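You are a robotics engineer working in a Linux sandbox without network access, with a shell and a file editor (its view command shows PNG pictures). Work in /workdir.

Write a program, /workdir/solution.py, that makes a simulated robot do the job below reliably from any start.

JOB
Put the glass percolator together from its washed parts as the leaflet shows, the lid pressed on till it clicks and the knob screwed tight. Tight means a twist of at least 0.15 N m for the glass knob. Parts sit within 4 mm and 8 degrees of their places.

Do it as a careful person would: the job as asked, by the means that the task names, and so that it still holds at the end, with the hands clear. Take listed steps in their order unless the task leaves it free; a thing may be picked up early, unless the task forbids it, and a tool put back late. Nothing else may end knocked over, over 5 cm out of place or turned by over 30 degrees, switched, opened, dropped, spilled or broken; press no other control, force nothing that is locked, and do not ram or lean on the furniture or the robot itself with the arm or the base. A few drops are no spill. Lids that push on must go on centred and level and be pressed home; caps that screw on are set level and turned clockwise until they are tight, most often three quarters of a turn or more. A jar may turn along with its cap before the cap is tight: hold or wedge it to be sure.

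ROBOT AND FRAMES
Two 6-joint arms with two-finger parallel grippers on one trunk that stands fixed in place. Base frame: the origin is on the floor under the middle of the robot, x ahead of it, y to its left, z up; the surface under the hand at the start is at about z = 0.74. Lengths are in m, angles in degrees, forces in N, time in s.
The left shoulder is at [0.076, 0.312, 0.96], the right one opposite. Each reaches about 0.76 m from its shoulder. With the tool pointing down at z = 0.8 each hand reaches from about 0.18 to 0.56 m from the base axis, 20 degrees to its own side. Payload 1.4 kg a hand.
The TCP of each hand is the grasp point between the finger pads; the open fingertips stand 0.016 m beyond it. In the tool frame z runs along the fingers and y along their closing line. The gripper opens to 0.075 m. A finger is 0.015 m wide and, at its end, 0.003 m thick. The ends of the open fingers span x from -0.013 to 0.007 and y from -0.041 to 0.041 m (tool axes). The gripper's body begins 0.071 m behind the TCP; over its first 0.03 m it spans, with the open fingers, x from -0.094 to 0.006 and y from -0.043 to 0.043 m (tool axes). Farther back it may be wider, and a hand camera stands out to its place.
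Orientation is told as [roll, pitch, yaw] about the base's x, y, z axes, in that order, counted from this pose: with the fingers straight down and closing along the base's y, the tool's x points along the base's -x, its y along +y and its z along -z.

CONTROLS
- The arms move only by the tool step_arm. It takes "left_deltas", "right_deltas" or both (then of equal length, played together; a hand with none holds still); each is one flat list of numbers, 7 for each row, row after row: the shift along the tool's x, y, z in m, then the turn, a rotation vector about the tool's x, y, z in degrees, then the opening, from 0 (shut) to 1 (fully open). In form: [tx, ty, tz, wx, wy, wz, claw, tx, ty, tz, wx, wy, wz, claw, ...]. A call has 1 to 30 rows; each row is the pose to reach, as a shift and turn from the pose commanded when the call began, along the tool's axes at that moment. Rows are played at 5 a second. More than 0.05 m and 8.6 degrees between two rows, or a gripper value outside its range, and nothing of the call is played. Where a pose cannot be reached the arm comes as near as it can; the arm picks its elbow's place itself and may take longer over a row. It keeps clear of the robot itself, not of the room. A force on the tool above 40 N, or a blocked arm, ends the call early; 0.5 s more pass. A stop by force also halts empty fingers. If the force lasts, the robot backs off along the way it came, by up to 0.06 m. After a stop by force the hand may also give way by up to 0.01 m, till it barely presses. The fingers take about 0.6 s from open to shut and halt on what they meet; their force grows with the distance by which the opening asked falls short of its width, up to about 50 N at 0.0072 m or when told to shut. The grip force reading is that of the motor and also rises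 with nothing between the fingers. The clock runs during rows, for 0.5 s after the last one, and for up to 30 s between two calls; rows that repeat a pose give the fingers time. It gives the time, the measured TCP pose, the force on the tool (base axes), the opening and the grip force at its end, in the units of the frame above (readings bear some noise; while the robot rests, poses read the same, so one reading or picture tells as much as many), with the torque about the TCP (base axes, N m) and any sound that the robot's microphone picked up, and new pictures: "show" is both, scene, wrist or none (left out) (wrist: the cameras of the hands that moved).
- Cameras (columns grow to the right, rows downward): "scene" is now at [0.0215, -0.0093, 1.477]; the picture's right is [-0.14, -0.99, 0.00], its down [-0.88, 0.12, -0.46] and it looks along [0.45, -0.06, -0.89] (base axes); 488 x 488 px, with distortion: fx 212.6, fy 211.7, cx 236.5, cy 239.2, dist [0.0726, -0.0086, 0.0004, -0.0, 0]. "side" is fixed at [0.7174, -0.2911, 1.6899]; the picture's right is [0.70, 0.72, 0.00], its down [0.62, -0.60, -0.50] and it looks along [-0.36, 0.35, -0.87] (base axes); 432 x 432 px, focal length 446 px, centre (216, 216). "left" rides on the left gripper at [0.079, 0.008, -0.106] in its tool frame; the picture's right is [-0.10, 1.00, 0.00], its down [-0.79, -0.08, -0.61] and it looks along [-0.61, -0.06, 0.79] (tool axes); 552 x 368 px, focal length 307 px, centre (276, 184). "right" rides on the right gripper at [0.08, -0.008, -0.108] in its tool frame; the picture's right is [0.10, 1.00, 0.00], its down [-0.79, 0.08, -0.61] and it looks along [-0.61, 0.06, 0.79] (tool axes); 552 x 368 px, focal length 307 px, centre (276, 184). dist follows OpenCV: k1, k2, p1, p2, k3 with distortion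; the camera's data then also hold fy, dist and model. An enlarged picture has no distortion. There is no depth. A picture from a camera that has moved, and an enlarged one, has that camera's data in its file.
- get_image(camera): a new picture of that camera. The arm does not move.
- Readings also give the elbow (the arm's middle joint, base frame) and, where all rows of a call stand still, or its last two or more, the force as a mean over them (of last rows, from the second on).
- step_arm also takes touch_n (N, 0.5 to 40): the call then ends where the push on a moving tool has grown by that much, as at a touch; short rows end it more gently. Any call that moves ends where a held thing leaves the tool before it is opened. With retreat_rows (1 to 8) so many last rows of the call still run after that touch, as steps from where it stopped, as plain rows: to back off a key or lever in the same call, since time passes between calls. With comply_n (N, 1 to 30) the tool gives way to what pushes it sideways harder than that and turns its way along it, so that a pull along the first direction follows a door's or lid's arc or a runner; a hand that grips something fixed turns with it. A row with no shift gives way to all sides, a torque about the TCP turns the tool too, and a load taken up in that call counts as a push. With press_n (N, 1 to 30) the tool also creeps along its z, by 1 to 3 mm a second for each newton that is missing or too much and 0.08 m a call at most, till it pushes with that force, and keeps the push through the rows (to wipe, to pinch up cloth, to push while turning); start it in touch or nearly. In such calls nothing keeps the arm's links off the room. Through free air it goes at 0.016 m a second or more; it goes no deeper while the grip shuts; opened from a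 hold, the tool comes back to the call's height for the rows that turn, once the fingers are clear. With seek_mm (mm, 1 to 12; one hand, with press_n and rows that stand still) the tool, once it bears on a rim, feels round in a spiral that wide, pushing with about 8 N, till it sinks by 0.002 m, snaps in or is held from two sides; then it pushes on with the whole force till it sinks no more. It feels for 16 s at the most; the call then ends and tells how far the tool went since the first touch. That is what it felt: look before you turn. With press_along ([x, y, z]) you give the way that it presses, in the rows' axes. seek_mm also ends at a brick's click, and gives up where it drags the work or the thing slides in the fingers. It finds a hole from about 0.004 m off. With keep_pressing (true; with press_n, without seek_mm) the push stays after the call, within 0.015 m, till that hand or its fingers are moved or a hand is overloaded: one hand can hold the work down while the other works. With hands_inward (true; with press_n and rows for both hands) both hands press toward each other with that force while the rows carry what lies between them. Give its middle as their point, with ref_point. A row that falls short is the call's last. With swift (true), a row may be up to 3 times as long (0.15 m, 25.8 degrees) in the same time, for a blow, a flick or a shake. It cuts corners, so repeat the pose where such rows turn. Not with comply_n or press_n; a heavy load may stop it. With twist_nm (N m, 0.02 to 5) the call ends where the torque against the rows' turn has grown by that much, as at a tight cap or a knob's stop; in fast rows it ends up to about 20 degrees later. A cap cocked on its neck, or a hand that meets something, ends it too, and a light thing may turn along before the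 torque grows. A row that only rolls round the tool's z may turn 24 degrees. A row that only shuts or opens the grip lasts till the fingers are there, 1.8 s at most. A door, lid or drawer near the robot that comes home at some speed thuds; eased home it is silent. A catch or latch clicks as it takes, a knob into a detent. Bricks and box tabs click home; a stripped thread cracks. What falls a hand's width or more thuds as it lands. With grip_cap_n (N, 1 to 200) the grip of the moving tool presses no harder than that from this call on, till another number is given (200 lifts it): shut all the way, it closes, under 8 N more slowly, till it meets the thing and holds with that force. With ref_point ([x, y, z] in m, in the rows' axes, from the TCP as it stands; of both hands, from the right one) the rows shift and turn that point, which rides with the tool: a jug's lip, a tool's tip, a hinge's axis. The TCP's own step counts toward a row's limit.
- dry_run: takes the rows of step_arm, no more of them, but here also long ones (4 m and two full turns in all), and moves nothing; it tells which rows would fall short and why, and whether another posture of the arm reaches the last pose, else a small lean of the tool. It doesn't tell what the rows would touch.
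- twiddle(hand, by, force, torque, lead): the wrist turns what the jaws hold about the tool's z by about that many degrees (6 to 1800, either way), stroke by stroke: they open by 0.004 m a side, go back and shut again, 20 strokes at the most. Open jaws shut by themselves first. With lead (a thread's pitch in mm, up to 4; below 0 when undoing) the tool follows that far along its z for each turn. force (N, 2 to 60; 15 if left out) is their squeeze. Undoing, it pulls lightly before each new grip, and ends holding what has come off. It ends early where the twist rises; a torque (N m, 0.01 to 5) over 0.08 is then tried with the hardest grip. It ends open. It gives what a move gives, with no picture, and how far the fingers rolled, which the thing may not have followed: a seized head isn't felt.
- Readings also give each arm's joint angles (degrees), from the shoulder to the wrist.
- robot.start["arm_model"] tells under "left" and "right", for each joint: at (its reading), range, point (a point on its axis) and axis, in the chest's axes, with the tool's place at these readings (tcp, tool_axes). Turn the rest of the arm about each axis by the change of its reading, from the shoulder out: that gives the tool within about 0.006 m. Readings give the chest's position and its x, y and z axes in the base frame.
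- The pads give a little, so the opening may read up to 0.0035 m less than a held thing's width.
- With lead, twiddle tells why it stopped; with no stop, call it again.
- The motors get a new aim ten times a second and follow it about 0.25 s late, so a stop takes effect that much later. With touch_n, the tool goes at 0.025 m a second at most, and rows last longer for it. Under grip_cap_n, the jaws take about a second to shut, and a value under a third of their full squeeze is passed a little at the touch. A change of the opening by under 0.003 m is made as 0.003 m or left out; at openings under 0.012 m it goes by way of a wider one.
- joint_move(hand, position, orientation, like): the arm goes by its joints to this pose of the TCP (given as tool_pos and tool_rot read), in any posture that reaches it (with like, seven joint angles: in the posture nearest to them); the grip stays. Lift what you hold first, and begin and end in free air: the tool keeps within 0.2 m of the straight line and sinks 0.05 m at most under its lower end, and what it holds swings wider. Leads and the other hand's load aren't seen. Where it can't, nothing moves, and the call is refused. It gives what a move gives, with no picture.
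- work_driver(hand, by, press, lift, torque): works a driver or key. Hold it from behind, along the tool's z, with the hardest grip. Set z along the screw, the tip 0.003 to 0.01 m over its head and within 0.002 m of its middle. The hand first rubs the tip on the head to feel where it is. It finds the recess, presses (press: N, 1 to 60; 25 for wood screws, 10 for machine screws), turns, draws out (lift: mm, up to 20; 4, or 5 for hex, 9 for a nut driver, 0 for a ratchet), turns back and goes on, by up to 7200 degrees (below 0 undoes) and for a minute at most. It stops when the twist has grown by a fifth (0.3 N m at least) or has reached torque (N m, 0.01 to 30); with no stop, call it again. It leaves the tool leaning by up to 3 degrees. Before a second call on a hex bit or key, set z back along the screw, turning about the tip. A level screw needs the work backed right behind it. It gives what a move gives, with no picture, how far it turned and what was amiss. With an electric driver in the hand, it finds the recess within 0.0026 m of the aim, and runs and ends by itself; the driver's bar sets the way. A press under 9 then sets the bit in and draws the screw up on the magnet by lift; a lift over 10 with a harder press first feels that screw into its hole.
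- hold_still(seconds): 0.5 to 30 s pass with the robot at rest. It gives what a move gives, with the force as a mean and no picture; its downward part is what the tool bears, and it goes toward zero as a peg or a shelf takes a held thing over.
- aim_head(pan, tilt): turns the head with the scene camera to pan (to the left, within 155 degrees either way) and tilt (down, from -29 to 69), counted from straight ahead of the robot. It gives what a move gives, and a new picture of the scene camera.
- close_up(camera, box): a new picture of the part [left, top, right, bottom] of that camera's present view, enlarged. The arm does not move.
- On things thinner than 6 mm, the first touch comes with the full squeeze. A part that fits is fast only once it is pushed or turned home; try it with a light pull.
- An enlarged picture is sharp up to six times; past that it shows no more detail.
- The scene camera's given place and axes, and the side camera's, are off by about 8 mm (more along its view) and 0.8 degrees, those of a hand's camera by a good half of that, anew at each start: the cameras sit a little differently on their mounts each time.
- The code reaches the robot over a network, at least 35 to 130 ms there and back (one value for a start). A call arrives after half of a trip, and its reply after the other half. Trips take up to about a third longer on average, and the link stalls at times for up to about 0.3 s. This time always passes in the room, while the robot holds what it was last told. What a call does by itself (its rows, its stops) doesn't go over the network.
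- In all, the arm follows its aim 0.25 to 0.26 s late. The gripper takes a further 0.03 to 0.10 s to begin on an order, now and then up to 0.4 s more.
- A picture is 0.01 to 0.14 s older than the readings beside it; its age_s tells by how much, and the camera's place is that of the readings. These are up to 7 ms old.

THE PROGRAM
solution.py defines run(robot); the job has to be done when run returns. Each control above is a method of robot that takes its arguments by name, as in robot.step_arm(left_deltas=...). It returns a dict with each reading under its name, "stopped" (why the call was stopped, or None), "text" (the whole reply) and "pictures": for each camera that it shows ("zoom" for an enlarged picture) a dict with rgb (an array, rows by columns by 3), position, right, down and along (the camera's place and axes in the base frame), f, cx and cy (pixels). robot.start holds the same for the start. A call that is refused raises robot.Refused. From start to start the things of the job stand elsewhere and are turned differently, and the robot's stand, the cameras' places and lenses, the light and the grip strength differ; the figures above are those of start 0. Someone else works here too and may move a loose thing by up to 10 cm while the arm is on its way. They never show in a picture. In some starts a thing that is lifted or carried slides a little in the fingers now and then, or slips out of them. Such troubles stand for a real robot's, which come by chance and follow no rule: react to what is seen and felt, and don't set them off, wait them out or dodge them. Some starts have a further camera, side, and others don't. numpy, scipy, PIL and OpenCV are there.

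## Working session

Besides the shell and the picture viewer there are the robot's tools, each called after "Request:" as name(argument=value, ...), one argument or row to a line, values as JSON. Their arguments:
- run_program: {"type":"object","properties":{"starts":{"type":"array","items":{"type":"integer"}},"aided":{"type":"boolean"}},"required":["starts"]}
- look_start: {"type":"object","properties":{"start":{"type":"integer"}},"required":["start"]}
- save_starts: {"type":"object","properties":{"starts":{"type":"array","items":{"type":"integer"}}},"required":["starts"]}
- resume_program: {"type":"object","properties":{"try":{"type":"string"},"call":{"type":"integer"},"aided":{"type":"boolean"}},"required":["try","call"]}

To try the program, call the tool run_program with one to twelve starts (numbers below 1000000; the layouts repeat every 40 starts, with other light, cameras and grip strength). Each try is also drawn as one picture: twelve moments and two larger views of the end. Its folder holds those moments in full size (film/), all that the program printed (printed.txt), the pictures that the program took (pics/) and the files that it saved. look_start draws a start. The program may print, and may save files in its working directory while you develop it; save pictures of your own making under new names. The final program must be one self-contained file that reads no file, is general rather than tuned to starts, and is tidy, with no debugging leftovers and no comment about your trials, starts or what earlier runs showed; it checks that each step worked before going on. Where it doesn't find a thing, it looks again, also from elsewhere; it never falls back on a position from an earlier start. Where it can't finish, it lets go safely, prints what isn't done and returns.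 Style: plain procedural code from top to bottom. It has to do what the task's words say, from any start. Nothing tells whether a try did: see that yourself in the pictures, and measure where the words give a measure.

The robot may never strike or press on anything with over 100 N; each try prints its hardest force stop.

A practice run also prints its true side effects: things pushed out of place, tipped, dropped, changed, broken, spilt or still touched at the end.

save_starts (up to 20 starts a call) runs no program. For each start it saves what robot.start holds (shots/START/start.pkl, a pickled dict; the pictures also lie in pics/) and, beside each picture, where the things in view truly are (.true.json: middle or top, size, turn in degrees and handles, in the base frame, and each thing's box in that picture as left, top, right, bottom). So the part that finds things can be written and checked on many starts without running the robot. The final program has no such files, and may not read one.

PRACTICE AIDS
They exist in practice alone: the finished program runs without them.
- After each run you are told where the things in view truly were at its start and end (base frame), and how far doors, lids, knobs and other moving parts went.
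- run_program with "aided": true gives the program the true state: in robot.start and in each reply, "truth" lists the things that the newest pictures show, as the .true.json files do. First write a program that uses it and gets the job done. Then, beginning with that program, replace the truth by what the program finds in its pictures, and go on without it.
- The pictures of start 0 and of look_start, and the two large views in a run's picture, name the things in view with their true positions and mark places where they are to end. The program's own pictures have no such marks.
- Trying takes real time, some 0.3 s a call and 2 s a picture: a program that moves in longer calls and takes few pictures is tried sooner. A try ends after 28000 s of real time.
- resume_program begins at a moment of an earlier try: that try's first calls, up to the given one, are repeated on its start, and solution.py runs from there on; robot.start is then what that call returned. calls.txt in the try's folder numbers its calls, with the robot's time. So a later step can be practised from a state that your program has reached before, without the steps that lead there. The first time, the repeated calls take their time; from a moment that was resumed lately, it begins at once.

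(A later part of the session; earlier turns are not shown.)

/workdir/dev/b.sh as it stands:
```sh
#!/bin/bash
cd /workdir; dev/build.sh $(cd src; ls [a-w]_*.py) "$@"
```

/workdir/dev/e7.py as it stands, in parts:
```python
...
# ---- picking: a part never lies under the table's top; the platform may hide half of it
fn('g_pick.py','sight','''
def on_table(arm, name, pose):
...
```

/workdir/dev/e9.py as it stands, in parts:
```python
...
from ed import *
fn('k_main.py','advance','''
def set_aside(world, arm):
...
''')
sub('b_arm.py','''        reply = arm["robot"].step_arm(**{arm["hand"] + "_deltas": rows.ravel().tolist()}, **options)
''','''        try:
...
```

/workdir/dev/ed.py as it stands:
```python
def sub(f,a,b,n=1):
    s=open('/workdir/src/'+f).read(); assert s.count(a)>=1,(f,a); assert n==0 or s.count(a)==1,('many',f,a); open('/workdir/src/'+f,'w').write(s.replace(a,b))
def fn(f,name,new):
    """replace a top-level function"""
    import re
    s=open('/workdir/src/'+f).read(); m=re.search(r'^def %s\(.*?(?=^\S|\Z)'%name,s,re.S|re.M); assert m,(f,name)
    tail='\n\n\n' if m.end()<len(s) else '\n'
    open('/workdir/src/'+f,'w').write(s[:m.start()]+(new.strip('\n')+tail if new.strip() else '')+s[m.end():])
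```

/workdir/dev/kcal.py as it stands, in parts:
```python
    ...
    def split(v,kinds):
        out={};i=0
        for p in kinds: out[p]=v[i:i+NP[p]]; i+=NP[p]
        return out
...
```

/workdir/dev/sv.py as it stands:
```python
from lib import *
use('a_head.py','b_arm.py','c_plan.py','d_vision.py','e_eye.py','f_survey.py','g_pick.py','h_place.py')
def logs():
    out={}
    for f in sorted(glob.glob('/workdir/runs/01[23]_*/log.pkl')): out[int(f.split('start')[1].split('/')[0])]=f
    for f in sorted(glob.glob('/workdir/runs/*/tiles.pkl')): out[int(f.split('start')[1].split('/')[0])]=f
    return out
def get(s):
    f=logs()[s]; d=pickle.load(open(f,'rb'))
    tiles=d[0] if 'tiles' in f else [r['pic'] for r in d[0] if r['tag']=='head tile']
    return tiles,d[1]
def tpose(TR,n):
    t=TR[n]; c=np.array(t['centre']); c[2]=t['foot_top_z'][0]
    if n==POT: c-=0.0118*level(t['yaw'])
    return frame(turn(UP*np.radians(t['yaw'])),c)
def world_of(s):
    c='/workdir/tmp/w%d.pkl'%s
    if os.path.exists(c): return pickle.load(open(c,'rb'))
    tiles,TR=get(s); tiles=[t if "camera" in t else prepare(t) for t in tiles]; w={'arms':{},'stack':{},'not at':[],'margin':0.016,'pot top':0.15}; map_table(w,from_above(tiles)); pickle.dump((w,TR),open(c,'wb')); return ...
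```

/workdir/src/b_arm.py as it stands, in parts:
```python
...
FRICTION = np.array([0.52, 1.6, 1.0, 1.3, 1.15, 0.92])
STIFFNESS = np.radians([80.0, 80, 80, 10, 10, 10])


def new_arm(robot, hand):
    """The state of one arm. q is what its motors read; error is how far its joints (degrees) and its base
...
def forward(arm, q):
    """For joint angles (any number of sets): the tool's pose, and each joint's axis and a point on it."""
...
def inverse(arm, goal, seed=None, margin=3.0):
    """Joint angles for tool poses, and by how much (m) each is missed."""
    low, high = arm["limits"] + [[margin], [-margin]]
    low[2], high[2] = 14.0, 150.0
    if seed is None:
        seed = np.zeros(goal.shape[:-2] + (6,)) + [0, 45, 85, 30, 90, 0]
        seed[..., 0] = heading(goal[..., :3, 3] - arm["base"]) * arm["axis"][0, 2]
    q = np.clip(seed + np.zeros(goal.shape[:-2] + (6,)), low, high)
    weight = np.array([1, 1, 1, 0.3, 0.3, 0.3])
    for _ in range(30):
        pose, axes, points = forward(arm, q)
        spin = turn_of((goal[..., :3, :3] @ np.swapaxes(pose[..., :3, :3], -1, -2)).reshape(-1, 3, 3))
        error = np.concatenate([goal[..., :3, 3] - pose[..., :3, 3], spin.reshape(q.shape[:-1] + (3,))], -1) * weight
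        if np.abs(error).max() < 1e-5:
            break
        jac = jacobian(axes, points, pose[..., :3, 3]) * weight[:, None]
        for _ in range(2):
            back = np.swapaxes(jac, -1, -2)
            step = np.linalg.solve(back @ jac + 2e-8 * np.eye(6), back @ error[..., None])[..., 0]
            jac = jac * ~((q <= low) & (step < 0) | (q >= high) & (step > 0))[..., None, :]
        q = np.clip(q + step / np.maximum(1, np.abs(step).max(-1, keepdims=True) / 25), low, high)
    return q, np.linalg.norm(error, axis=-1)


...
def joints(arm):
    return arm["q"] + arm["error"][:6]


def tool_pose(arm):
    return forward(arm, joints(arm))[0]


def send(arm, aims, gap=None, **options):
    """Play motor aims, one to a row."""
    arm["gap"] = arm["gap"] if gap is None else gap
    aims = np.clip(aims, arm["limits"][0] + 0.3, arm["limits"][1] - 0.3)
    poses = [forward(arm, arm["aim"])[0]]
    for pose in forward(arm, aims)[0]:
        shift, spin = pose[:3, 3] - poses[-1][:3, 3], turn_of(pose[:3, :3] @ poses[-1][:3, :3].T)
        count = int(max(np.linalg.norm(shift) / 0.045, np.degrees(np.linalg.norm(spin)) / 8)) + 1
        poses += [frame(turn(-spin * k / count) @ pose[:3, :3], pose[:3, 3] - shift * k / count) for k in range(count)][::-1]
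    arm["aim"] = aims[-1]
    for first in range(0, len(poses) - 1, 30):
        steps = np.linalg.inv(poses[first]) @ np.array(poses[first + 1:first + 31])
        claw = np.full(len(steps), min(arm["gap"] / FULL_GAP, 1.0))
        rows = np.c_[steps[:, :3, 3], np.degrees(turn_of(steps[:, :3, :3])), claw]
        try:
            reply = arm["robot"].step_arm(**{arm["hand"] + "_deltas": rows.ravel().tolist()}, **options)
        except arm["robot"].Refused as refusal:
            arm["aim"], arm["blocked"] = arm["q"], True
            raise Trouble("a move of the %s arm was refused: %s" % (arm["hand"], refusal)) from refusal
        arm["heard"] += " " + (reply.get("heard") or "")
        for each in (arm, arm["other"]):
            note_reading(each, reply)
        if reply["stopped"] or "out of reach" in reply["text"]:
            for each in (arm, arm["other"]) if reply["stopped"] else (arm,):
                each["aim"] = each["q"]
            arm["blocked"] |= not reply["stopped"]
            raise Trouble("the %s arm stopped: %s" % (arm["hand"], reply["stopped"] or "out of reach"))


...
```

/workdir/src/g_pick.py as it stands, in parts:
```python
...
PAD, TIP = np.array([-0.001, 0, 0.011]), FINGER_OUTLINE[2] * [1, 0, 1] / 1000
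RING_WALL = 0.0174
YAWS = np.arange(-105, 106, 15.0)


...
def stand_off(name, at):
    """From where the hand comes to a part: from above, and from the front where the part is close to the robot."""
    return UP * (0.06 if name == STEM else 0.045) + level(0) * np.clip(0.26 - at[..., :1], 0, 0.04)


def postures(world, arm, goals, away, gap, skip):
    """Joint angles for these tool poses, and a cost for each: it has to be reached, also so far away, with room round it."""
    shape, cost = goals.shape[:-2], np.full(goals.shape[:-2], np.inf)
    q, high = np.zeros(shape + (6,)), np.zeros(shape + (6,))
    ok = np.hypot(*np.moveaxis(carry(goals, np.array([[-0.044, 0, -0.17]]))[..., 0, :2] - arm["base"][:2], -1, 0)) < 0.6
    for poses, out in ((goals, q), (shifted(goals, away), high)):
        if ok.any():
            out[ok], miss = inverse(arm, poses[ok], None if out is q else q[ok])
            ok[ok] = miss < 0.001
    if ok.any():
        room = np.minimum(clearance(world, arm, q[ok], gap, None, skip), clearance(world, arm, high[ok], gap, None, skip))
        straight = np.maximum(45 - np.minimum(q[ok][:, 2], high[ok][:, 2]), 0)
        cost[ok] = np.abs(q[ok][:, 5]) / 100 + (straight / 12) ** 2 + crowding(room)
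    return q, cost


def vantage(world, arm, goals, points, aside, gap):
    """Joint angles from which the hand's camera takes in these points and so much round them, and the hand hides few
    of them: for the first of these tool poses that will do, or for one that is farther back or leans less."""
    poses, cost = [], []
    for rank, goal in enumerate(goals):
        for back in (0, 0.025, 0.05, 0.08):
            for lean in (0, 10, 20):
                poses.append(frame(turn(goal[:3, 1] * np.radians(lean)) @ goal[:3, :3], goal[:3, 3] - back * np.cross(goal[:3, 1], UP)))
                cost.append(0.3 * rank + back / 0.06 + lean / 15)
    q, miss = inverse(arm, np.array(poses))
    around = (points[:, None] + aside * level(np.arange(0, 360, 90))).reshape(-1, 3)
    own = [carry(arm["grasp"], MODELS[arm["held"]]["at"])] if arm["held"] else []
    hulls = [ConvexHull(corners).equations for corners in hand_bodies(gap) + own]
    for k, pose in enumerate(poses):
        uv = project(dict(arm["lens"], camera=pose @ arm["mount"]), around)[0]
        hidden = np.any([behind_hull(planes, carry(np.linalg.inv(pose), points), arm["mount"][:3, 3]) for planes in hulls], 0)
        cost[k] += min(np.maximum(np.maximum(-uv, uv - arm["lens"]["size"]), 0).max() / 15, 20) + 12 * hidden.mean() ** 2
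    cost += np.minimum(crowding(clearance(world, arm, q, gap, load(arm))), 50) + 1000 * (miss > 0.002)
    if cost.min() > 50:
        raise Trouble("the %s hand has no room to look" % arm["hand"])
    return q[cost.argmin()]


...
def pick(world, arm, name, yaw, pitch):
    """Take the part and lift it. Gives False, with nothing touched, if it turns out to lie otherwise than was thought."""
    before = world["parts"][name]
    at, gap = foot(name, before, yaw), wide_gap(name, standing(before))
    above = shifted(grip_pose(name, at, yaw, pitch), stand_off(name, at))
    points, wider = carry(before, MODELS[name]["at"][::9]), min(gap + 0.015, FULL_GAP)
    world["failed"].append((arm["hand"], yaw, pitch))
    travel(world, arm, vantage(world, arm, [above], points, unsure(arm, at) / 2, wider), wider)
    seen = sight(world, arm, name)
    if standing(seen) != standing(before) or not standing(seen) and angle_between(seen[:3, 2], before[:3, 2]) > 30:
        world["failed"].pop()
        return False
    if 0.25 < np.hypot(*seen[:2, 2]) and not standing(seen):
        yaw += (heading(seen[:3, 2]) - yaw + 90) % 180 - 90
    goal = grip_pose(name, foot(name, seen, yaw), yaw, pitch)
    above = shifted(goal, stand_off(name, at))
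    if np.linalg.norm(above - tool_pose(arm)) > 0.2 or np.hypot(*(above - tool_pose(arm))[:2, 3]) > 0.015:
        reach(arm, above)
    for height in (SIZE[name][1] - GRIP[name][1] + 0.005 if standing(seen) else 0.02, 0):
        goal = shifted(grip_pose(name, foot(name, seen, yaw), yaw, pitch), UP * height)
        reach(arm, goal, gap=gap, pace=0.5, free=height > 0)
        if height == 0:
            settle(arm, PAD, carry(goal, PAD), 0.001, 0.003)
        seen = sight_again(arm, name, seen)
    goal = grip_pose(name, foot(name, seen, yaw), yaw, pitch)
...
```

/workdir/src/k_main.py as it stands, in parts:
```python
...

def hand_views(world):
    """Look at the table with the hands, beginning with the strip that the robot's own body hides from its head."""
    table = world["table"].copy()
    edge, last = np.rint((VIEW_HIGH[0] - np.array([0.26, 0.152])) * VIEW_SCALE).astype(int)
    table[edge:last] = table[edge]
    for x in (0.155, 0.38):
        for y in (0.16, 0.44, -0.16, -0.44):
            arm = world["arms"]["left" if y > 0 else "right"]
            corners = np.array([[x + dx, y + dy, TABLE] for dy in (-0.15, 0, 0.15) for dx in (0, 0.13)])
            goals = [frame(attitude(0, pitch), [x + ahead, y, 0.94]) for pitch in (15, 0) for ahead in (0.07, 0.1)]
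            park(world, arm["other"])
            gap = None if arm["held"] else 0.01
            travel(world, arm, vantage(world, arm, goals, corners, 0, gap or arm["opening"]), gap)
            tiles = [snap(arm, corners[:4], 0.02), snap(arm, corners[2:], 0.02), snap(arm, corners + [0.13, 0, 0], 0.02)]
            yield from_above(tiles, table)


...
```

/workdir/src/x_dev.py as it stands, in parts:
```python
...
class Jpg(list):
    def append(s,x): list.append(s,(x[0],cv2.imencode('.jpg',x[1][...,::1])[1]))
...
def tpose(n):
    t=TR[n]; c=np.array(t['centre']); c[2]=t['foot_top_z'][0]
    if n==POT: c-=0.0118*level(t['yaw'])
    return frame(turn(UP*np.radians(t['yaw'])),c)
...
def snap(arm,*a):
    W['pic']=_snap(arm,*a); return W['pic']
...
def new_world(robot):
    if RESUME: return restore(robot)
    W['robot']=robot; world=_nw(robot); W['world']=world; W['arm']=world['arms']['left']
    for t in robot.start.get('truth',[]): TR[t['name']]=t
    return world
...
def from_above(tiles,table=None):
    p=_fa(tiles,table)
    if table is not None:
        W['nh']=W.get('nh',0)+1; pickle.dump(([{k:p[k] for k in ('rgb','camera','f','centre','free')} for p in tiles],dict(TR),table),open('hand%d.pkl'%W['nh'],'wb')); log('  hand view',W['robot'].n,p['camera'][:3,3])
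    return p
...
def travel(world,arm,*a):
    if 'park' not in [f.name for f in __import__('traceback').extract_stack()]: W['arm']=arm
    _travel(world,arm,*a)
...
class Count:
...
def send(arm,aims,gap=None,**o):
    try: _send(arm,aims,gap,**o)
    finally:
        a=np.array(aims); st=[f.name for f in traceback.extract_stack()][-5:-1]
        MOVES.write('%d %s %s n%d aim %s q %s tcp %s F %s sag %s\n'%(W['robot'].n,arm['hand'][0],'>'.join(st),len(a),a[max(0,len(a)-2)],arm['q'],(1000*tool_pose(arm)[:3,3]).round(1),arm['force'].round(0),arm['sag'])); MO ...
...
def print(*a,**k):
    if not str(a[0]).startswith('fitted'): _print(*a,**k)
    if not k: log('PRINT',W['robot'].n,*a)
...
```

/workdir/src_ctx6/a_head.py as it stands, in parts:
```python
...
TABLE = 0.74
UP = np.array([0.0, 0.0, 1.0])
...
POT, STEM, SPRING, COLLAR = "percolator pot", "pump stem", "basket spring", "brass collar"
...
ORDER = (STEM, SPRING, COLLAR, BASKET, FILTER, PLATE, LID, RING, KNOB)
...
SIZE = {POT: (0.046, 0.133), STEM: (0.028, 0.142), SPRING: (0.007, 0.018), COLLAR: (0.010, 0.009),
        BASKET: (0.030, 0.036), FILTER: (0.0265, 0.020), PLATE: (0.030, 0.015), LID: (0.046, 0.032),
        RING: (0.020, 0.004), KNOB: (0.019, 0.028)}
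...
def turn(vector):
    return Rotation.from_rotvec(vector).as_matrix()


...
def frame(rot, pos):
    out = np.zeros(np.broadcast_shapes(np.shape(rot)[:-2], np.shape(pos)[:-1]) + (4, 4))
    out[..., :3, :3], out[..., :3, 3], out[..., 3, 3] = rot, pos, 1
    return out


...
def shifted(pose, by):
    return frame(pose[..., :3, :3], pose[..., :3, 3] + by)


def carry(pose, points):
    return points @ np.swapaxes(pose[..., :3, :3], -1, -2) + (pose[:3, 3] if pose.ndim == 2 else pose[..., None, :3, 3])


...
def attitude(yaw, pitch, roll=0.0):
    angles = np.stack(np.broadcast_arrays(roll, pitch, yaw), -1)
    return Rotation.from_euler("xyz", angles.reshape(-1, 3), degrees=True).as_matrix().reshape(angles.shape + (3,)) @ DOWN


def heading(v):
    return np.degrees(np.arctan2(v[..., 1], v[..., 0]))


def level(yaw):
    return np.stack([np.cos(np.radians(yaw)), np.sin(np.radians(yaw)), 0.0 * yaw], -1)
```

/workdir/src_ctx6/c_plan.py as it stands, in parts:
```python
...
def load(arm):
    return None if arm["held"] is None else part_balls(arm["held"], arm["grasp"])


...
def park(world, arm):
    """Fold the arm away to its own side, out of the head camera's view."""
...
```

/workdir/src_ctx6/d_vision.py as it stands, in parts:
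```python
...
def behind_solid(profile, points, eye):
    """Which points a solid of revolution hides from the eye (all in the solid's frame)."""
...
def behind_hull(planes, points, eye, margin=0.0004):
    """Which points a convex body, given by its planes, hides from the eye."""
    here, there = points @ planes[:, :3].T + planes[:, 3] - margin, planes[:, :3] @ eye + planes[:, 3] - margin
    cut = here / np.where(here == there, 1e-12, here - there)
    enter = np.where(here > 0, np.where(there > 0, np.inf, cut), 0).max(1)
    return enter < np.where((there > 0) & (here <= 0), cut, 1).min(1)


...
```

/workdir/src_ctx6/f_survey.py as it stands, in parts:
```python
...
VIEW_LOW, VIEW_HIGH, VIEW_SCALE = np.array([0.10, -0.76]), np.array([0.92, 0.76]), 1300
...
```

View /workdir/runs/038_start10/film.png

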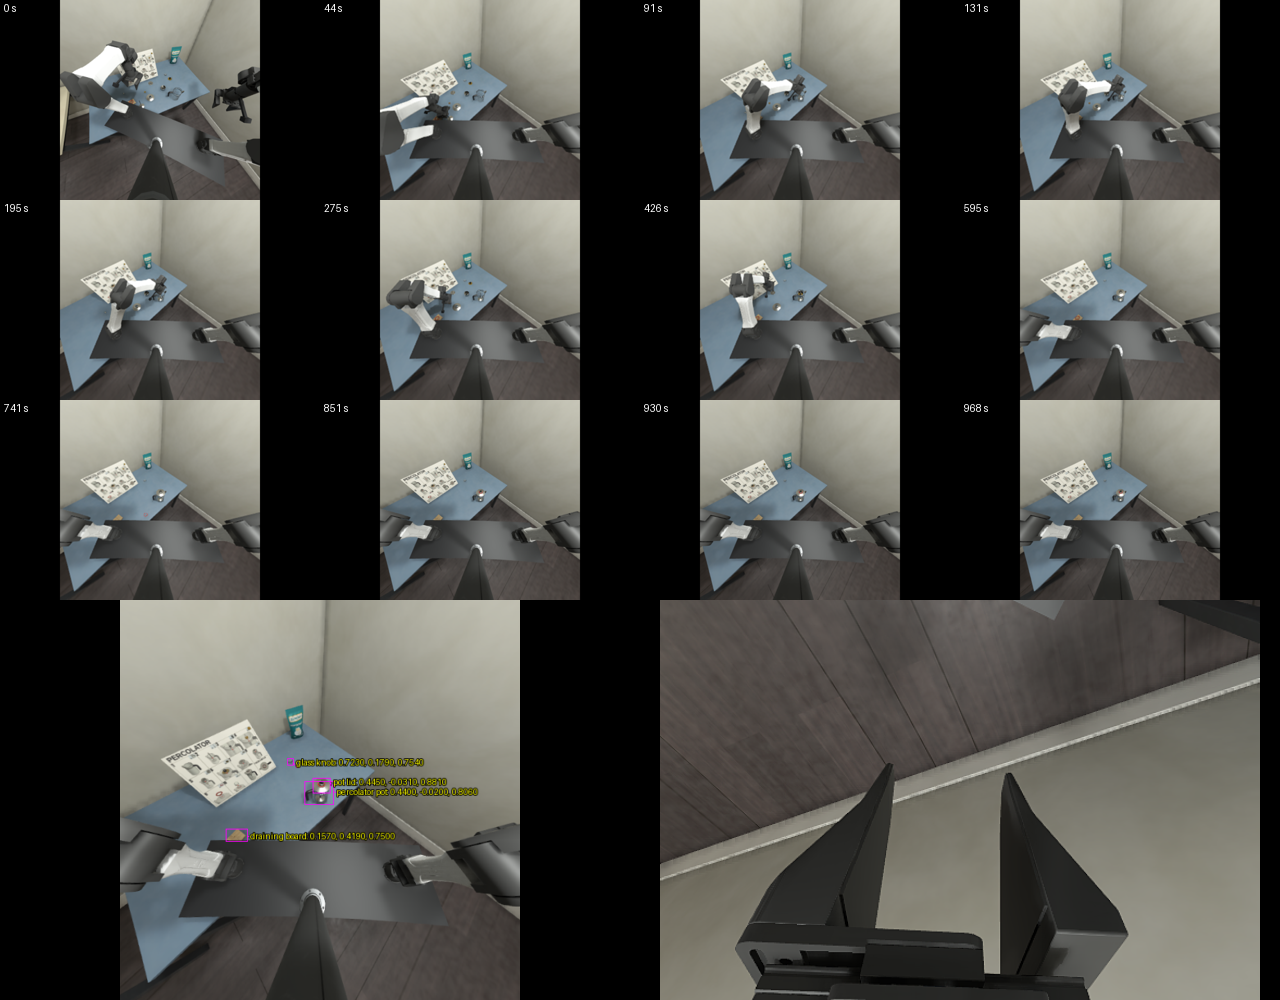

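```bash
cd /workdir; cat > src/y_t.py <<'EOF'
RESUME=('037_start10',619)
def run(robot):
    world=new_world(Count(robot)); arm=world['arms']['left']; park(world,arm['other'])
    for sh in (70,76):
        travel(world,arm,np.array([11.3,sh-7,40,140-sh-33,91,0]))
        for el in (32,27,23,19,16,13):
            q=np.array([11.3,sh-(el-13)*0.26,el,138-(sh-(el-13)*0.26)-el,91,0])
            send(arm,list(np.linspace(arm['aim'],q,4)[1:])+[q]*2)
            a=arm['q'].copy(); send(arm,[q]*5)
            print(q[1:4],a[1:4],arm['q'][1:4],arm['force'].round(),1000*(forward(arm,arm['q'])[0]-forward(arm,q)[0])[:3,3])
        print(arm['reply']['text'][:200])
    travel(world,arm,np.array([11.3,77.4,27.5,33.4,91,0])+arm['error'][:6]*0)
    q=np.array([11.08,81.08,13.19,35.98,93.04,-0.09])
    send(arm,list(np.linspace(arm['aim'],q,4)[1:])+[q]*2)
    for k in range(3):
        print(q[1:4],arm['q'][1:4],arm['force'].round(),1000*(forward(arm,arm['q'])[0]-forward(arm,q)[0])[:3,3]); send(arm,[q]*5)
EOF
dev/b.sh x_dev.py y_t.py
```

```text
(no output)
```

Request:
resume_program(
  try="037_start10",
  call=619,
  aided=true,
)

```text
start 10: the program ran to its end; ended at 872 s after 34 calls; force stops 0; side effects: none; picture: runs/039_start10/film.png
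truly, at the start (base frame, m): percolator pot middle [0.44, -0.02, 0.806], turned 113.0 degrees; pump stem middle [0.206, 0.272, 0.811], turned 140.0 degrees; basket spring middle [0.264, 0.538, 0.749], turned -60.0 degrees; brass collar middle [0.378, 0.319, 0.744], turned -177.0 degrees; coffee basket middle [0.502, 0.133, 0.758], turned -116.0 degrees; mesh filter middle [0.687, 0.103, 0.75], turned -66.0 degrees; spreader plate middle [0.526, 0.312, 0.748], turned -80.0 degrees; sealing ring middle [0.202, 0.395, 0.762], turned -33.0 degrees; pot lid middle [0.331, 0.229, 0.756], turned -15.0 degrees; glass knob middle [0.723, 0.179, 0.754], turned -81.0 degrees; draining board middle [0.159, 0.421, 0.75], turned -33.0 degrees; leaflet middle [0.588, 0.48, 0.873], turned -43.0 degrees
truly, at the end (base frame, m): percolator pot middle [0.44, -0.02, 0.806], turned 113.0 degrees; spreader plate middle [0.443, -0.03, 0.872], turned -121.0 degrees; sealing ring middle [0.445, -0.032, 0.885], turned 145.0 degrees; pot lid middle [0.445, -0.031, 0.881], turned -10.0 degrees; glass knob middle [0.723, 0.179, 0.754], turned -81.0 degrees; coffee bag middle [0.999, 0.15, 0.847], turned -59.0 degrees; leaflet middle [0.588, 0.48, 0.873], turned -43.0 degrees
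[65.06 32.   40.94] [64.1  32.09 40.18] [64.11 32.07 40.25] [-6.  1. -1.] [ 4.21  5.43 11.57]
[66.36 27.   44.64] [65.3  26.98 43.97] [65.31 26.98 43.96] [-5.  1. -1.] [ 4.24  5.24 13.12]
[67.4 23.  47.6] [68.21 25.97 48.44] [68.15 26.1  48.36] [-19.   3.  -5.] [-10.76   8.   -29.45]
[68.44 19.   50.56] [74.12 19.08 55.05] [73.03 13.02 54.31] [ 0.  0. -2.] [ -2.09   6.29 -19.19]
[69.22 16.   52.78] [72.72 12.59 55.15] [72.72 12.99 55.16] [-0. -0. -1.] [ -3.24   6.18 -23.38]
[70. 13. 55.] [72.03 13.49 55.05] [72.02 13.48 55.05] [ 1. -0. -2.] [ -1.33   5.59 -24.59]
clock: 841.5
left_tool_pos: [0.6785, 0.1847, 0.9071]
left_tool_rot: [2.3, -39.4, -11.8]
left_contact_force: [0.6, -0.2, -1.9]
left_mean force: [0.5, 0.01, -1.53]
left_torque: [0.04, 0.0, -0.02]
left_f
[71.06 32.   34.94] [69.81 31.89 33.97] [69.83 31.88 33.96] [-2.  1.  0.] [ 7.43  6.79 16.9 ]
[72.36 27.   38.64] [71.13 27.3  37.48] [71.26 26.89 37.94] [-6.  1.  0.] [ 5.92  6.82 14.69]
[73.4 23.  41.6] [71.9  24.69 40.28] [71.92 24.7  40.28] [-7.  1. -1.] [3.25 6.93 8.16]
[74.44 19.   44.56] [73.53 26.67 43.63] [73.54 26.67 43.62] [-22.   5.  -4.] [-17.14  10.83 -37.71]
[75.22 16.   46.78] [78.07 19.77 48.47] [77.92 14.29 48.46] [ 1.  0. -0.] [ -4.38   7.93 -22.14]
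[76. 13. 49.] [77.5  13.18 49.47] [77.49 13.59 49.49] [ 0.  1. -1.] [ -4.1    7.55 -21.06]
clock: 862.8
left_tool_pos: [0.6916, 0.1835, 0.8591]
left_tool_rot: [2.7, -39.4, -11.9]
left_contact_force: [0.4, 0.8, -1.0]
left_mean force: [0.41, -0.01, -1.28]
left_torque: [0.05, 0.1, 0.0]
left_fi
[81.08 13.19 35.98] [75.37 26.86 30.16] [-15.   3.  -1.] [ -7.89   6.69 -14.9 ]
[81.08 13.19 35.98] [75.8  27.64 30.72] [-19.   4.  -1.] [-13.14   7.6  -26.77]
[81.08 13.19 35.98] [75.85 27.59 30.76] [-19.   2.  -1.] [-13.22   7.4  -26.97]
```

```bash
cd /workdir/dev; cat rt.py; ls ../shots; ls ../shots/0 ../shots/0/pics; ls ../tmp | head -50 | tr '\n' ' '
```

```text
from sv import *
use('j_route.py')
import sv
def note(*a,**k): global LAST; LAST=k
class R: pass
def make(s):
    r=R(); r.start=pickle.load(open('/workdir/shots/%d/start.pkl'%s,'rb')); T={}
    for f in glob.glob('/workdir/shots/%d/pics/*.true.json'%s):
        for t in json.load(open(f))['things']: T[t['name']]=t
    arms={h:new_arm(r,h) for h in HANDS}
    for h,o in zip(HANDS,HANDS[::-1]): arms[h]['other']=arms[o]; ready_arm(arms[h])
    if s in logs(): w=world_of(s)[0]
    else: w={'stack':{},'boxes':[],'spots':np.array([[x, y, TABLE] for x in np.arange(0.3, 0.55, 0.03) for y in np.arange(-0.48, 0.5, 0.03)])}
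    w['arms']=arms; w['margin']=0.016; w['failed']=[]; w['rough']=set(); w['not at']=[]; w['parts']={n:tpose(T,n) for n in SIZE}; w['board']=tpose(T,'draining board')
    if T[SPRING]['tilt']>45: w['parts'][SPRING]=resting(SPRING,np.r_[T[SPRING]['centre'][:2],TABLE],{22:35,26:135}[s],90)
    return w
if __name__=='__main__':
  if len(sys.argv)==1: print({n:[round(release_height(n,p),3) for p in PLACE_PITCHES] for n in ORDER[:6]})
  for s in (list(map(int,sys.argv[1:])) or range(28)):
    w=make(s); out=[]; t=time.time()
    for n in ORDER:
        o=n.split()[1][:3]+':'
        for k in range(4):
            try:
                mv=route(w,n)
                if mv is None:
                    arm,rot,tip,sh=drag_plan(w,n); o+='DRAG%s %s>'%({k:np.round(v*1.0,3) for k,v in LAST.items()},tip*1000); w['parts'][n]=shifted(w['parts'][n],sh); continue
                arm,yaw,pitch,goal=mv
            except Trouble as e: o+='FAIL'; break
            o+='%s%d(%.0f)'%(arm['hand'][0],pitch,LAST['cost'])
            if goal is None: break
            o+='>'
            w['parts'][n]=upright(goal[0]) if w['parts'][n][2,2]>0.9 or goal[2]!=pitch else resting(n,goal[0],goal[1],90)
        del w['parts'][n]; w['stack'][n]=np.eye(4); out.append(o)
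    print('%2d'%s,'%.0fs'%(time.time()-t),' '.join(out),flush=True)
0
1
10
11
12
13
14
15
16
17
18
19
2
20
21
22
23
24
25
26
27
3
4
5
6
7
8
9
../shots/0:
pics
start.pkl

../shots/0/pics:
000_left.json
000_left.png
000_left.true.json
000_right.json
000_right.png
000_right.true.json
000_scene.json
000_scene.png
000_scene.true.json
000_side.json
000_side.png
000_side.true.json
a.png b.png corr.pkl dry.pkl e1.py e2.py e3.py fingers.pkl leaf.png mounts.pkl obs.pkl parts.png pm.pkl pm0.pkl poses_basket spring.pkl poses_brass collar.pkl poses_coffee basket.pkl poses_glass knob.pkl poses_mesh filter.pkl poses_percolator pot.pkl poses_pot lid.pkl poses_pump stem.pkl poses_sealing ring.pkl poses_spreader plate.pkl r1.txt r2.txt scenes0.png scenes1.png scenes2.png sv0.pkl sv1.pkl sv10.pkl sv11.pkl sv14.pkl sv15.pkl sv18.pkl sv20.pkl sv22.pkl sv23.pkl sv26.pkl sv4.pkl sv5.pkl sv7.pkl sv9.pkl w10.pkl w20.pkl w23.pkl 
```

```bash
cd /workdir; cp -r src src_ctx7; python3 - <<'EOF'
import sys; sys.path.insert(0,'dev')
from ed import *
sub('b_arm.py',"""STIFFNESS = np.radians([80.0, 80, 80, 10, 10, 10])
""","""STIFFNESS = np.radians([80.0, 80, 80, 10, 10, 10])
# The elbow's range. Nearer to the straight arm than this, the hand does not go where it is sent.
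ELBOW = 34.0, 150.0
""")
sub('b_arm.py',"low[2], high[2] = 14.0, 150.0","low[2], high[2] = ELBOW")
sub('b_arm.py',"""arm["limits"][1] - 0.3)
""","""arm["limits"][1] - 0.3)
    aims[:, 2] = np.maximum(aims[:, 2], ELBOW[0] - 3)
""")
sub('g_pick.py',"np.maximum(45 - np.minimum(q[ok][:, 2], high[ok][:, 2]), 0)\n        cost[ok] = np.abs(q[ok][:, 5]) / 100 + (straight / 12) ** 2","np.maximum(ELBOW[0] + 18 - np.minimum(q[ok][:, 2], high[ok][:, 2]), 0)\n        cost[ok] = np.abs(q[ok][:, 5]) / 100 + (straight / 9) ** 2")
EOF
cd dev; cat > o13.py <<'EOF'
from rt import *
for s in range(28):
    T={}
    for f in glob.glob('/workdir/shots/%d/pics/*.true.json'%s):
        for t in json.load(open(f))['things']: T[t['name']]=t
    d={n.split()[1]:round(min(np.hypot(*(np.array(T[n]['centre'][:2])-[0.06,y])) for y in (0.3,-0.3)),3) for n in SIZE}
    pot=tpose(T,POT)[:3,3]; hid=[]
    for n in ORDER:
        c=np.array(T[n]['centre']); eye=np.array([0.02,0,1.477])
        pts=np.array([c+(eye-c)*(z-c[2])/(eye[2]-c[2]) for z in np.arange(0.75,0.875,0.005)])
        m=np.hypot(*(pts-pot)[:,:2].T).min()
        if m<0.055: hid.append((n.split()[1],round(m,3)))
    print(s,[(k,float(v)) for k,v in d.items() if v>0.58],'hidden',hid,'nearest to pot %.3f'%min(np.hypot(*(np.array(T[n]['centre'])-pot)[:2]) for n in ORDER))
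EOF
python3 o13.py; (python3 rt.py 2 10 20 6 > ../tmp/r1.txt &  python3 rt.py 23 3 12 > ../tmp/r2.txt; wait); cat ../tmp/r1.txt ../tmp/r2.txt
```

```text
0 [] hidden [] nearest to pot 0.127
1 [] hidden [] nearest to pot 0.126
2 [('plate', 0.663)] hidden [] nearest to pot 0.118
3 [] hidden [] nearest to pot 0.201
4 [('collar', 0.585)] hidden [] nearest to pot 0.187
5 [('basket', 0.596)] hidden [] nearest to pot 0.190
6 [] hidden [('knob', np.float64(0.011))] nearest to pot 0.096
7 [] hidden [] nearest to pot 0.125
8 [] hidden [] nearest to pot 0.160
9 [] hidden [] nearest to pot 0.137
10 [('filter', 0.657), ('knob', 0.674)] hidden [] nearest to pot 0.174
11 [] hidden [] nearest to pot 0.153
12 [] hidden [] nearest to pot 0.173
13 [] hidden [] nearest to pot 0.176
14 [] hidden [] nearest to pot 0.136
15 [] hidden [] nearest to pot 0.137
16 [] hidden [] nearest to pot 0.179
17 [] hidden [] nearest to pot 0.154
18 [] hidden [('spring', np.float64(0.053))] nearest to pot 0.119
19 [] hidden [] nearest to pot 0.164
20 [('collar', 0.722), ('plate', 0.589)] hidden [] nearest to pot 0.159
21 [('stem', 0.586)] hidden [] nearest to pot 0.112
22 [] hidden [] nearest to pot 0.145
23 [('stem', 0.597), ('filter', 0.718)] hidden [] nearest to pot 0.112
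24 [] hidden [] nearest to pot 0.166
25 [] hidden [] nearest to pot 0.171
26 [('stem', 0.596)] hidden [] nearest to pot 0.133
27 [] hidden [] nearest to pot 0.190
 2 6s ste:l-34(1) spr:l-28(1) col:l-22(0) bas:r-22(0) fil:r-22(0) pla:r-46(5)>r-22(0) lid:r-22(0) rin:l-22(1) kno:r-22(0)
10 13s ste:l-10(3)>r-22(0) spr:l-28(1) col:l-22(0) bas:l-22(0) fil:l-46(5)>l-22(0) pla:l-22(0) lid:l-22(0) rin:l10(4)>l-22(0) kno:l-46(8)>l-22(0)
20 9s ste:r-34(1) spr:l-28(1) col:DRAG{'drag': np.float64(0.72), 'left': np.float64(1.0), 'how': array([ 69.33, -52.  ]), 'shift': array([-0.09,  0.  ,  0.  ])} [-0.13  2.21 14.89]>l-40(4) bas:r-22(0) fil:r-22(0) pla:l-34(1) lid:r-22(0) rin:l-28(1) kno:r-22(0)
 6 15s ste:l-40(2) spr:r-28(2) col:r-22(1) bas:r-22(0) fil:r-34(2) pla:l-28(0) lid:r-22(0) rin:l-22(2)>r-22(0) kno:r20(7)>r-22(0)
23 12s ste:r-40(2) spr:l-22(2)>r-28(0) col:r-28(0) bas:r-28(0) fil:DRAG{'drag': np.float64(2.166), 'left': np.float64(0.0), 'how': array([-39.66, -58.  ]), 'shift': array([-0.08, -0.02,  0.  ])} [ 4.4  -1.79 15.37]>r-40(3) pla:r-22(0) lid:r-28(0) rin:l-22(2)>r-28(0) kno:r-28(0)
 3 3s ste:l-28(0) spr:l-22(0) col:l-22(0) bas:r-22(0) fil:l-28(0) pla:r-22(0) lid:r-22(0) rin:l-22(0) kno:r-22(0)
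12 7s ste:r-22(0) spr:r-22(1) col:l-28(2)>r-22(0) bas:r-22(0) fil:r-22(0) pla:r-22(0) lid:r-22(0) rin:r-22(0) kno:r-22(0)
```

```bash
cd /workdir; python3 - <<'EOF'
import sys; sys.path.insert(0,'dev')
from ed import *
sub('g_pick.py','''    """Joint angles from which the hand's camera takes in these points and so much round them, and the hand hides few
    of them: for the first of these tool poses that will do, or for one that is farther back or leans less."""''',
'''    """Joint angles from which the hand's camera takes in these points and so much round them, with few of them behind
    the hand or the pot: for the first of these tool poses that will do, or for one that is farther back or leans less."""''')
sub('g_pick.py',"cost.append(0.3 * rank + back","cost.append(rank / len(goals) + back")
sub('g_pick.py','''        hidden = np.any([behind_hull(planes, carry(np.linalg.inv(pose), points), arm["mount"][:3, 3]) for planes in hulls], 0)
''','''        hidden = np.any([behind_hull(planes, carry(np.linalg.inv(pose), points), arm["mount"][:3, 3]) for planes in hulls], 0)
        if POT in world["parts"]:
            pot = world["parts"][POT][:3, 3]
            hidden |= behind_solid(POT_BODY, points - pot, carry(pose, arm["mount"][:3, 3]) - pot)
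''')
sub('g_pick.py','''RING_WALL = 0.0174
''','''RING_WALL = 0.0174
POT_BODY = np.array([[0.046, 0], [0.046, 0.13], [0, 0.13]])
''')
sub('g_pick.py','''    """Take the part and lift it. Gives False, with nothing touched, if it turns out to lie otherwise than was thought."""''',
'''    """Take the part and lift it. Gives False, with nothing touched, if it turns out to lie otherwise than was thought,
    or too far away."""''')
sub('g_pick.py','''    above = shifted(goal, stand_off(name, at))
    if np.linalg.norm(above - tool_pose(arm)) > 0.2''','''    if inverse(arm, goal, joints(arm), 1.0)[1] > 0.002:
        return False
    above = shifted(goal, stand_off(name, at))
    if np.linalg.norm(above - tool_pose(arm)) > 0.2''')
fn('k_main.py','hand_views','''
def patches(world):
    """The patches of the table to search, each with an arm and poses for it to look from. First come the places that
    the head camera cannot see: behind the pot, and along the robot's own body."""
    for arm in world["arms"].values() if POT in world["parts"] else ():
        middle = world["parts"][POT][:3, 3] * [1.26, 1.26, 1]
        out = heading(middle - arm["base"])
        goals = [frame(turn(level(out - 90) * np.radians(lean)) @ attitude(out + yaw, 0),
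                       middle + 0.22 * UP - lean / 220 * level(out) - 0.04 * level(out + yaw))
                 for lean in (0, 20, 35) for yaw in (0, 40, -40, 80, -80)]
        yield arm, goals, middle + 0.04 * level(np.array([180, 120, 240, 60, 300, 0]) + out)
    for x in (0.155, 0.38):
        for y in (0.16, 0.44, -0.16, -0.44):
            goals = [frame(attitude(0, pitch), [x + ahead, y, 0.94]) for pitch in (15, 0) for ahead in (0.07, 0.1)]
            corners = np.array([[x + dx, y + dy, TABLE] for dy in (-0.15, 0, 0.15) for dx in (0, 0.13)])
            yield world["arms"]["left" if y > 0 else "right"], goals, corners


def hand_views(world):
    """Look at the table with the hands, patch by patch."""
    table = world["table"].copy()
    edge, last = np.rint((VIEW_HIGH[0] - np.array([0.26, 0.152])) * VIEW_SCALE).astype(int)
    table[edge:last] = table[edge]
    for arm, goals, corners in patches(world):
        gap = None if arm["held"] else 0.01
        try:
            view = vantage(world, arm, goals, corners, 0, gap or arm["opening"])
        except Trouble:
            continue
        park(world, arm["other"])
        travel(world, arm, view, gap)
        yield from_above([snap(arm, points, 0.03) for points in (corners[:4], corners[2:], corners + [0.13, 0, 0])], table)
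''')
EOF
grep -n "patches" src/*.py | head; sed -n '/45 picked/,/104 trouble/p' runs/037_start10/log.txt | cut -c1-170
```

```text
src/f_survey.py:57:    """The connected patches of a mask that are larger than so many square metres, the largest first."""
src/f_survey.py:84:    patches = blobs(bare, 0.004)
src/f_survey.py:85:    hull = cv2.convexHull(pixels(patches[0])[::7]) if patches else np.zeros((3, 2), np.int32)
src/f_survey.py:207:    patches = [pixels(blob) for blob in blobs(cv2.morphologyEx(red.astype(np.uint8), cv2.MORPH_CLOSE, disc(0.005)), 0.0001)]
src/f_survey.py:208:    return [(uv.min(0) + uv.max(0)) / 2 for uv in patches if np.ptp(uv, axis=0).max() < 0.055 * VIEW_SCALE]
src/k_main.py:26:def patches(world):
src/k_main.py:27:    """The patches of the table to search, each with an arm and poses for it to look from. First come the places that
src/k_main.py:48:    for arm, goals, corners in patches(world):
  45 picked stem grasp=[ 46.56   0.34 100.47] open=6.8 pitch=-28.65 roll=-0.18 true-pot [-201.61  303.86] z 57 tilt 1 | bel [-190.86  303.37   59.26] F [-0.  0. -0.]
   look pump stem s0.55 d [-0.41  0.26  0.31] tilt [ 0.45 -0.14]
   look percolator pot s0.66 d [13.35 -1.1   6.65] tilt [-0.69  0.16]
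   look pump stem s0.43 d [-1.14  1.07  0.03] tilt [ 1.21 -0.97]
   look percolator pot s0.63 d [1.9  1.34 1.22] tilt [0.02 0.06]
  53 line stem step=[-0.23  0.5  -1.32] miss=5.68 q=[42.36 35.8  79.96 33.06 91.71  1.  ]
   look pump stem s0.38 d [-0.39  0.37 -1.73] tilt [ 5.05 -4.63]
   look pump stem s0.42 d [ 0.44 -0.41 -2.23] tilt [ 5.98 -5.51]
   look percolator pot s0.63 d [-0.31 -0.32 -0.18] tilt [-0.03  0.05]
  61 line stem step=[ 0.09  0.46 -1.15] miss=4.96 q=[42.13 35.83 79.96 31.75 91.79  1.  ]
   look pump stem s0.43 d [ 0.12 -0.17  2.06] tilt [-4.58  4.17]
   look percolator pot s0.52 d [ 0.35 -0.23  0.79] tilt [-0.07  0.04]
  65 line stem step=[ 0.11 -0.42  0.44] miss=1.88 q=[42.19 28.44 95.74 16.84 92.    1.1 ]
   look pump stem s0.34 d [ 0.73 -0.64 -0.46] tilt [ 0.44 -0.64]
   look pump stem s0.42 d [-1.36  1.24 -2.15] tilt [ 8.55 -8.03]
   look percolator pot s0.63 d [-0.56  0.19 -0.5 ] tilt [0.03 0.11]
  70 line stem step=[ 0.2   1.33 -2.94] miss=12.64 q=[42.06 34.59 81.   31.71 91.71  0.6 ]
   look pump stem s0.33 d [-0.21  0.28  0.12] tilt [-0.1   0.01]
   look pump stem s0.41 d [ 2.57 -2.35  2.  ] tilt [-7.13  6.47]
   look percolator pot s0.50 d [ 0.27 -0.44 -0.18] tilt [-0.03 -0.07]
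  75 line stem step=[ 0.16 -0.14  1.55] miss=6.66 q=[ 42.23  25.07 101.99   9.67  92.09   1.1 ]
   look pump stem s0.35 d [-1.53  1.44  0.62] tilt [-0.24  0.16]
   look pump stem s0.38 d [-1.43  1.44 -1.18] tilt [ 4.21 -4.07]
   look percolator pot s0.62 d [-0.09  0.2  -0.17] tilt [0.01 0.06]
  80 line stem step=[ 0.19  1.08 -1.97] miss=8.46 q=[42.08 33.23 83.65 29.54 91.71  0.7 ]
   look pump stem s0.46 d [-0.19  0.14  1.92] tilt [-4.3   4.02]
   look percolator pot s0.56 d [ 0.12 -0.04  0.54] tilt [-0.07 -0.01]
  84 line stem step=[0.13 0.33 0.47] miss=2.04 q=[42.14 28.78 93.62 18.85 91.89  1.1 ]
   look pump stem s0.34 d [ 0.6  -0.55  0.03] tilt [-0.28  0.32]
   look pump stem s0.42 d [-1.08  0.93 -2.1 ] tilt [ 7.37 -6.66]
   look percolator pot s0.62 d [-0.37 -0.1  -0.32] tilt [-0.01  0.13]
  89 line stem step=[ 0.15  1.18 -2.5 ] miss=10.77 q=[42.05 34.53 81.27 31.36 91.58  0.7 ]
   look pump stem s0.41 d [ 2.04 -1.89  1.94] tilt [-6.59  6.  ]
   look percolator pot s0.51 d [ 0.59  0.27 -0.06] tilt [-0.08 -0.04]
  93 line stem step=[0.17 0.36 1.54] miss=6.63 q=[42.13 25.75 99.58 12.07 91.99  1.  ]
   look pump stem s0.38 d [-1.4   1.4   0.66] tilt [-0.43  0.27]
   look pump stem s0.35 d [-1.34  1.32 -0.92] tilt [ 3.31 -3.27]
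   look percolator pot s0.62 d [-0.78 -0.38 -0.04] tilt [0.04 0.04]
  98 line stem step=[ 0.23  0.86 -0.83] miss=3.55 q=[42.1  33.34 83.87 29.16 91.7   0.6 ]
PRINT 103 pump stem: the pump stem cannot be lined up
  104 trouble stem  true-pot [ 0.39 -2.14] z 36 tilt 3 | bel [ 2.54 -2.02 37.77] F [-0.  1. -1.]
```

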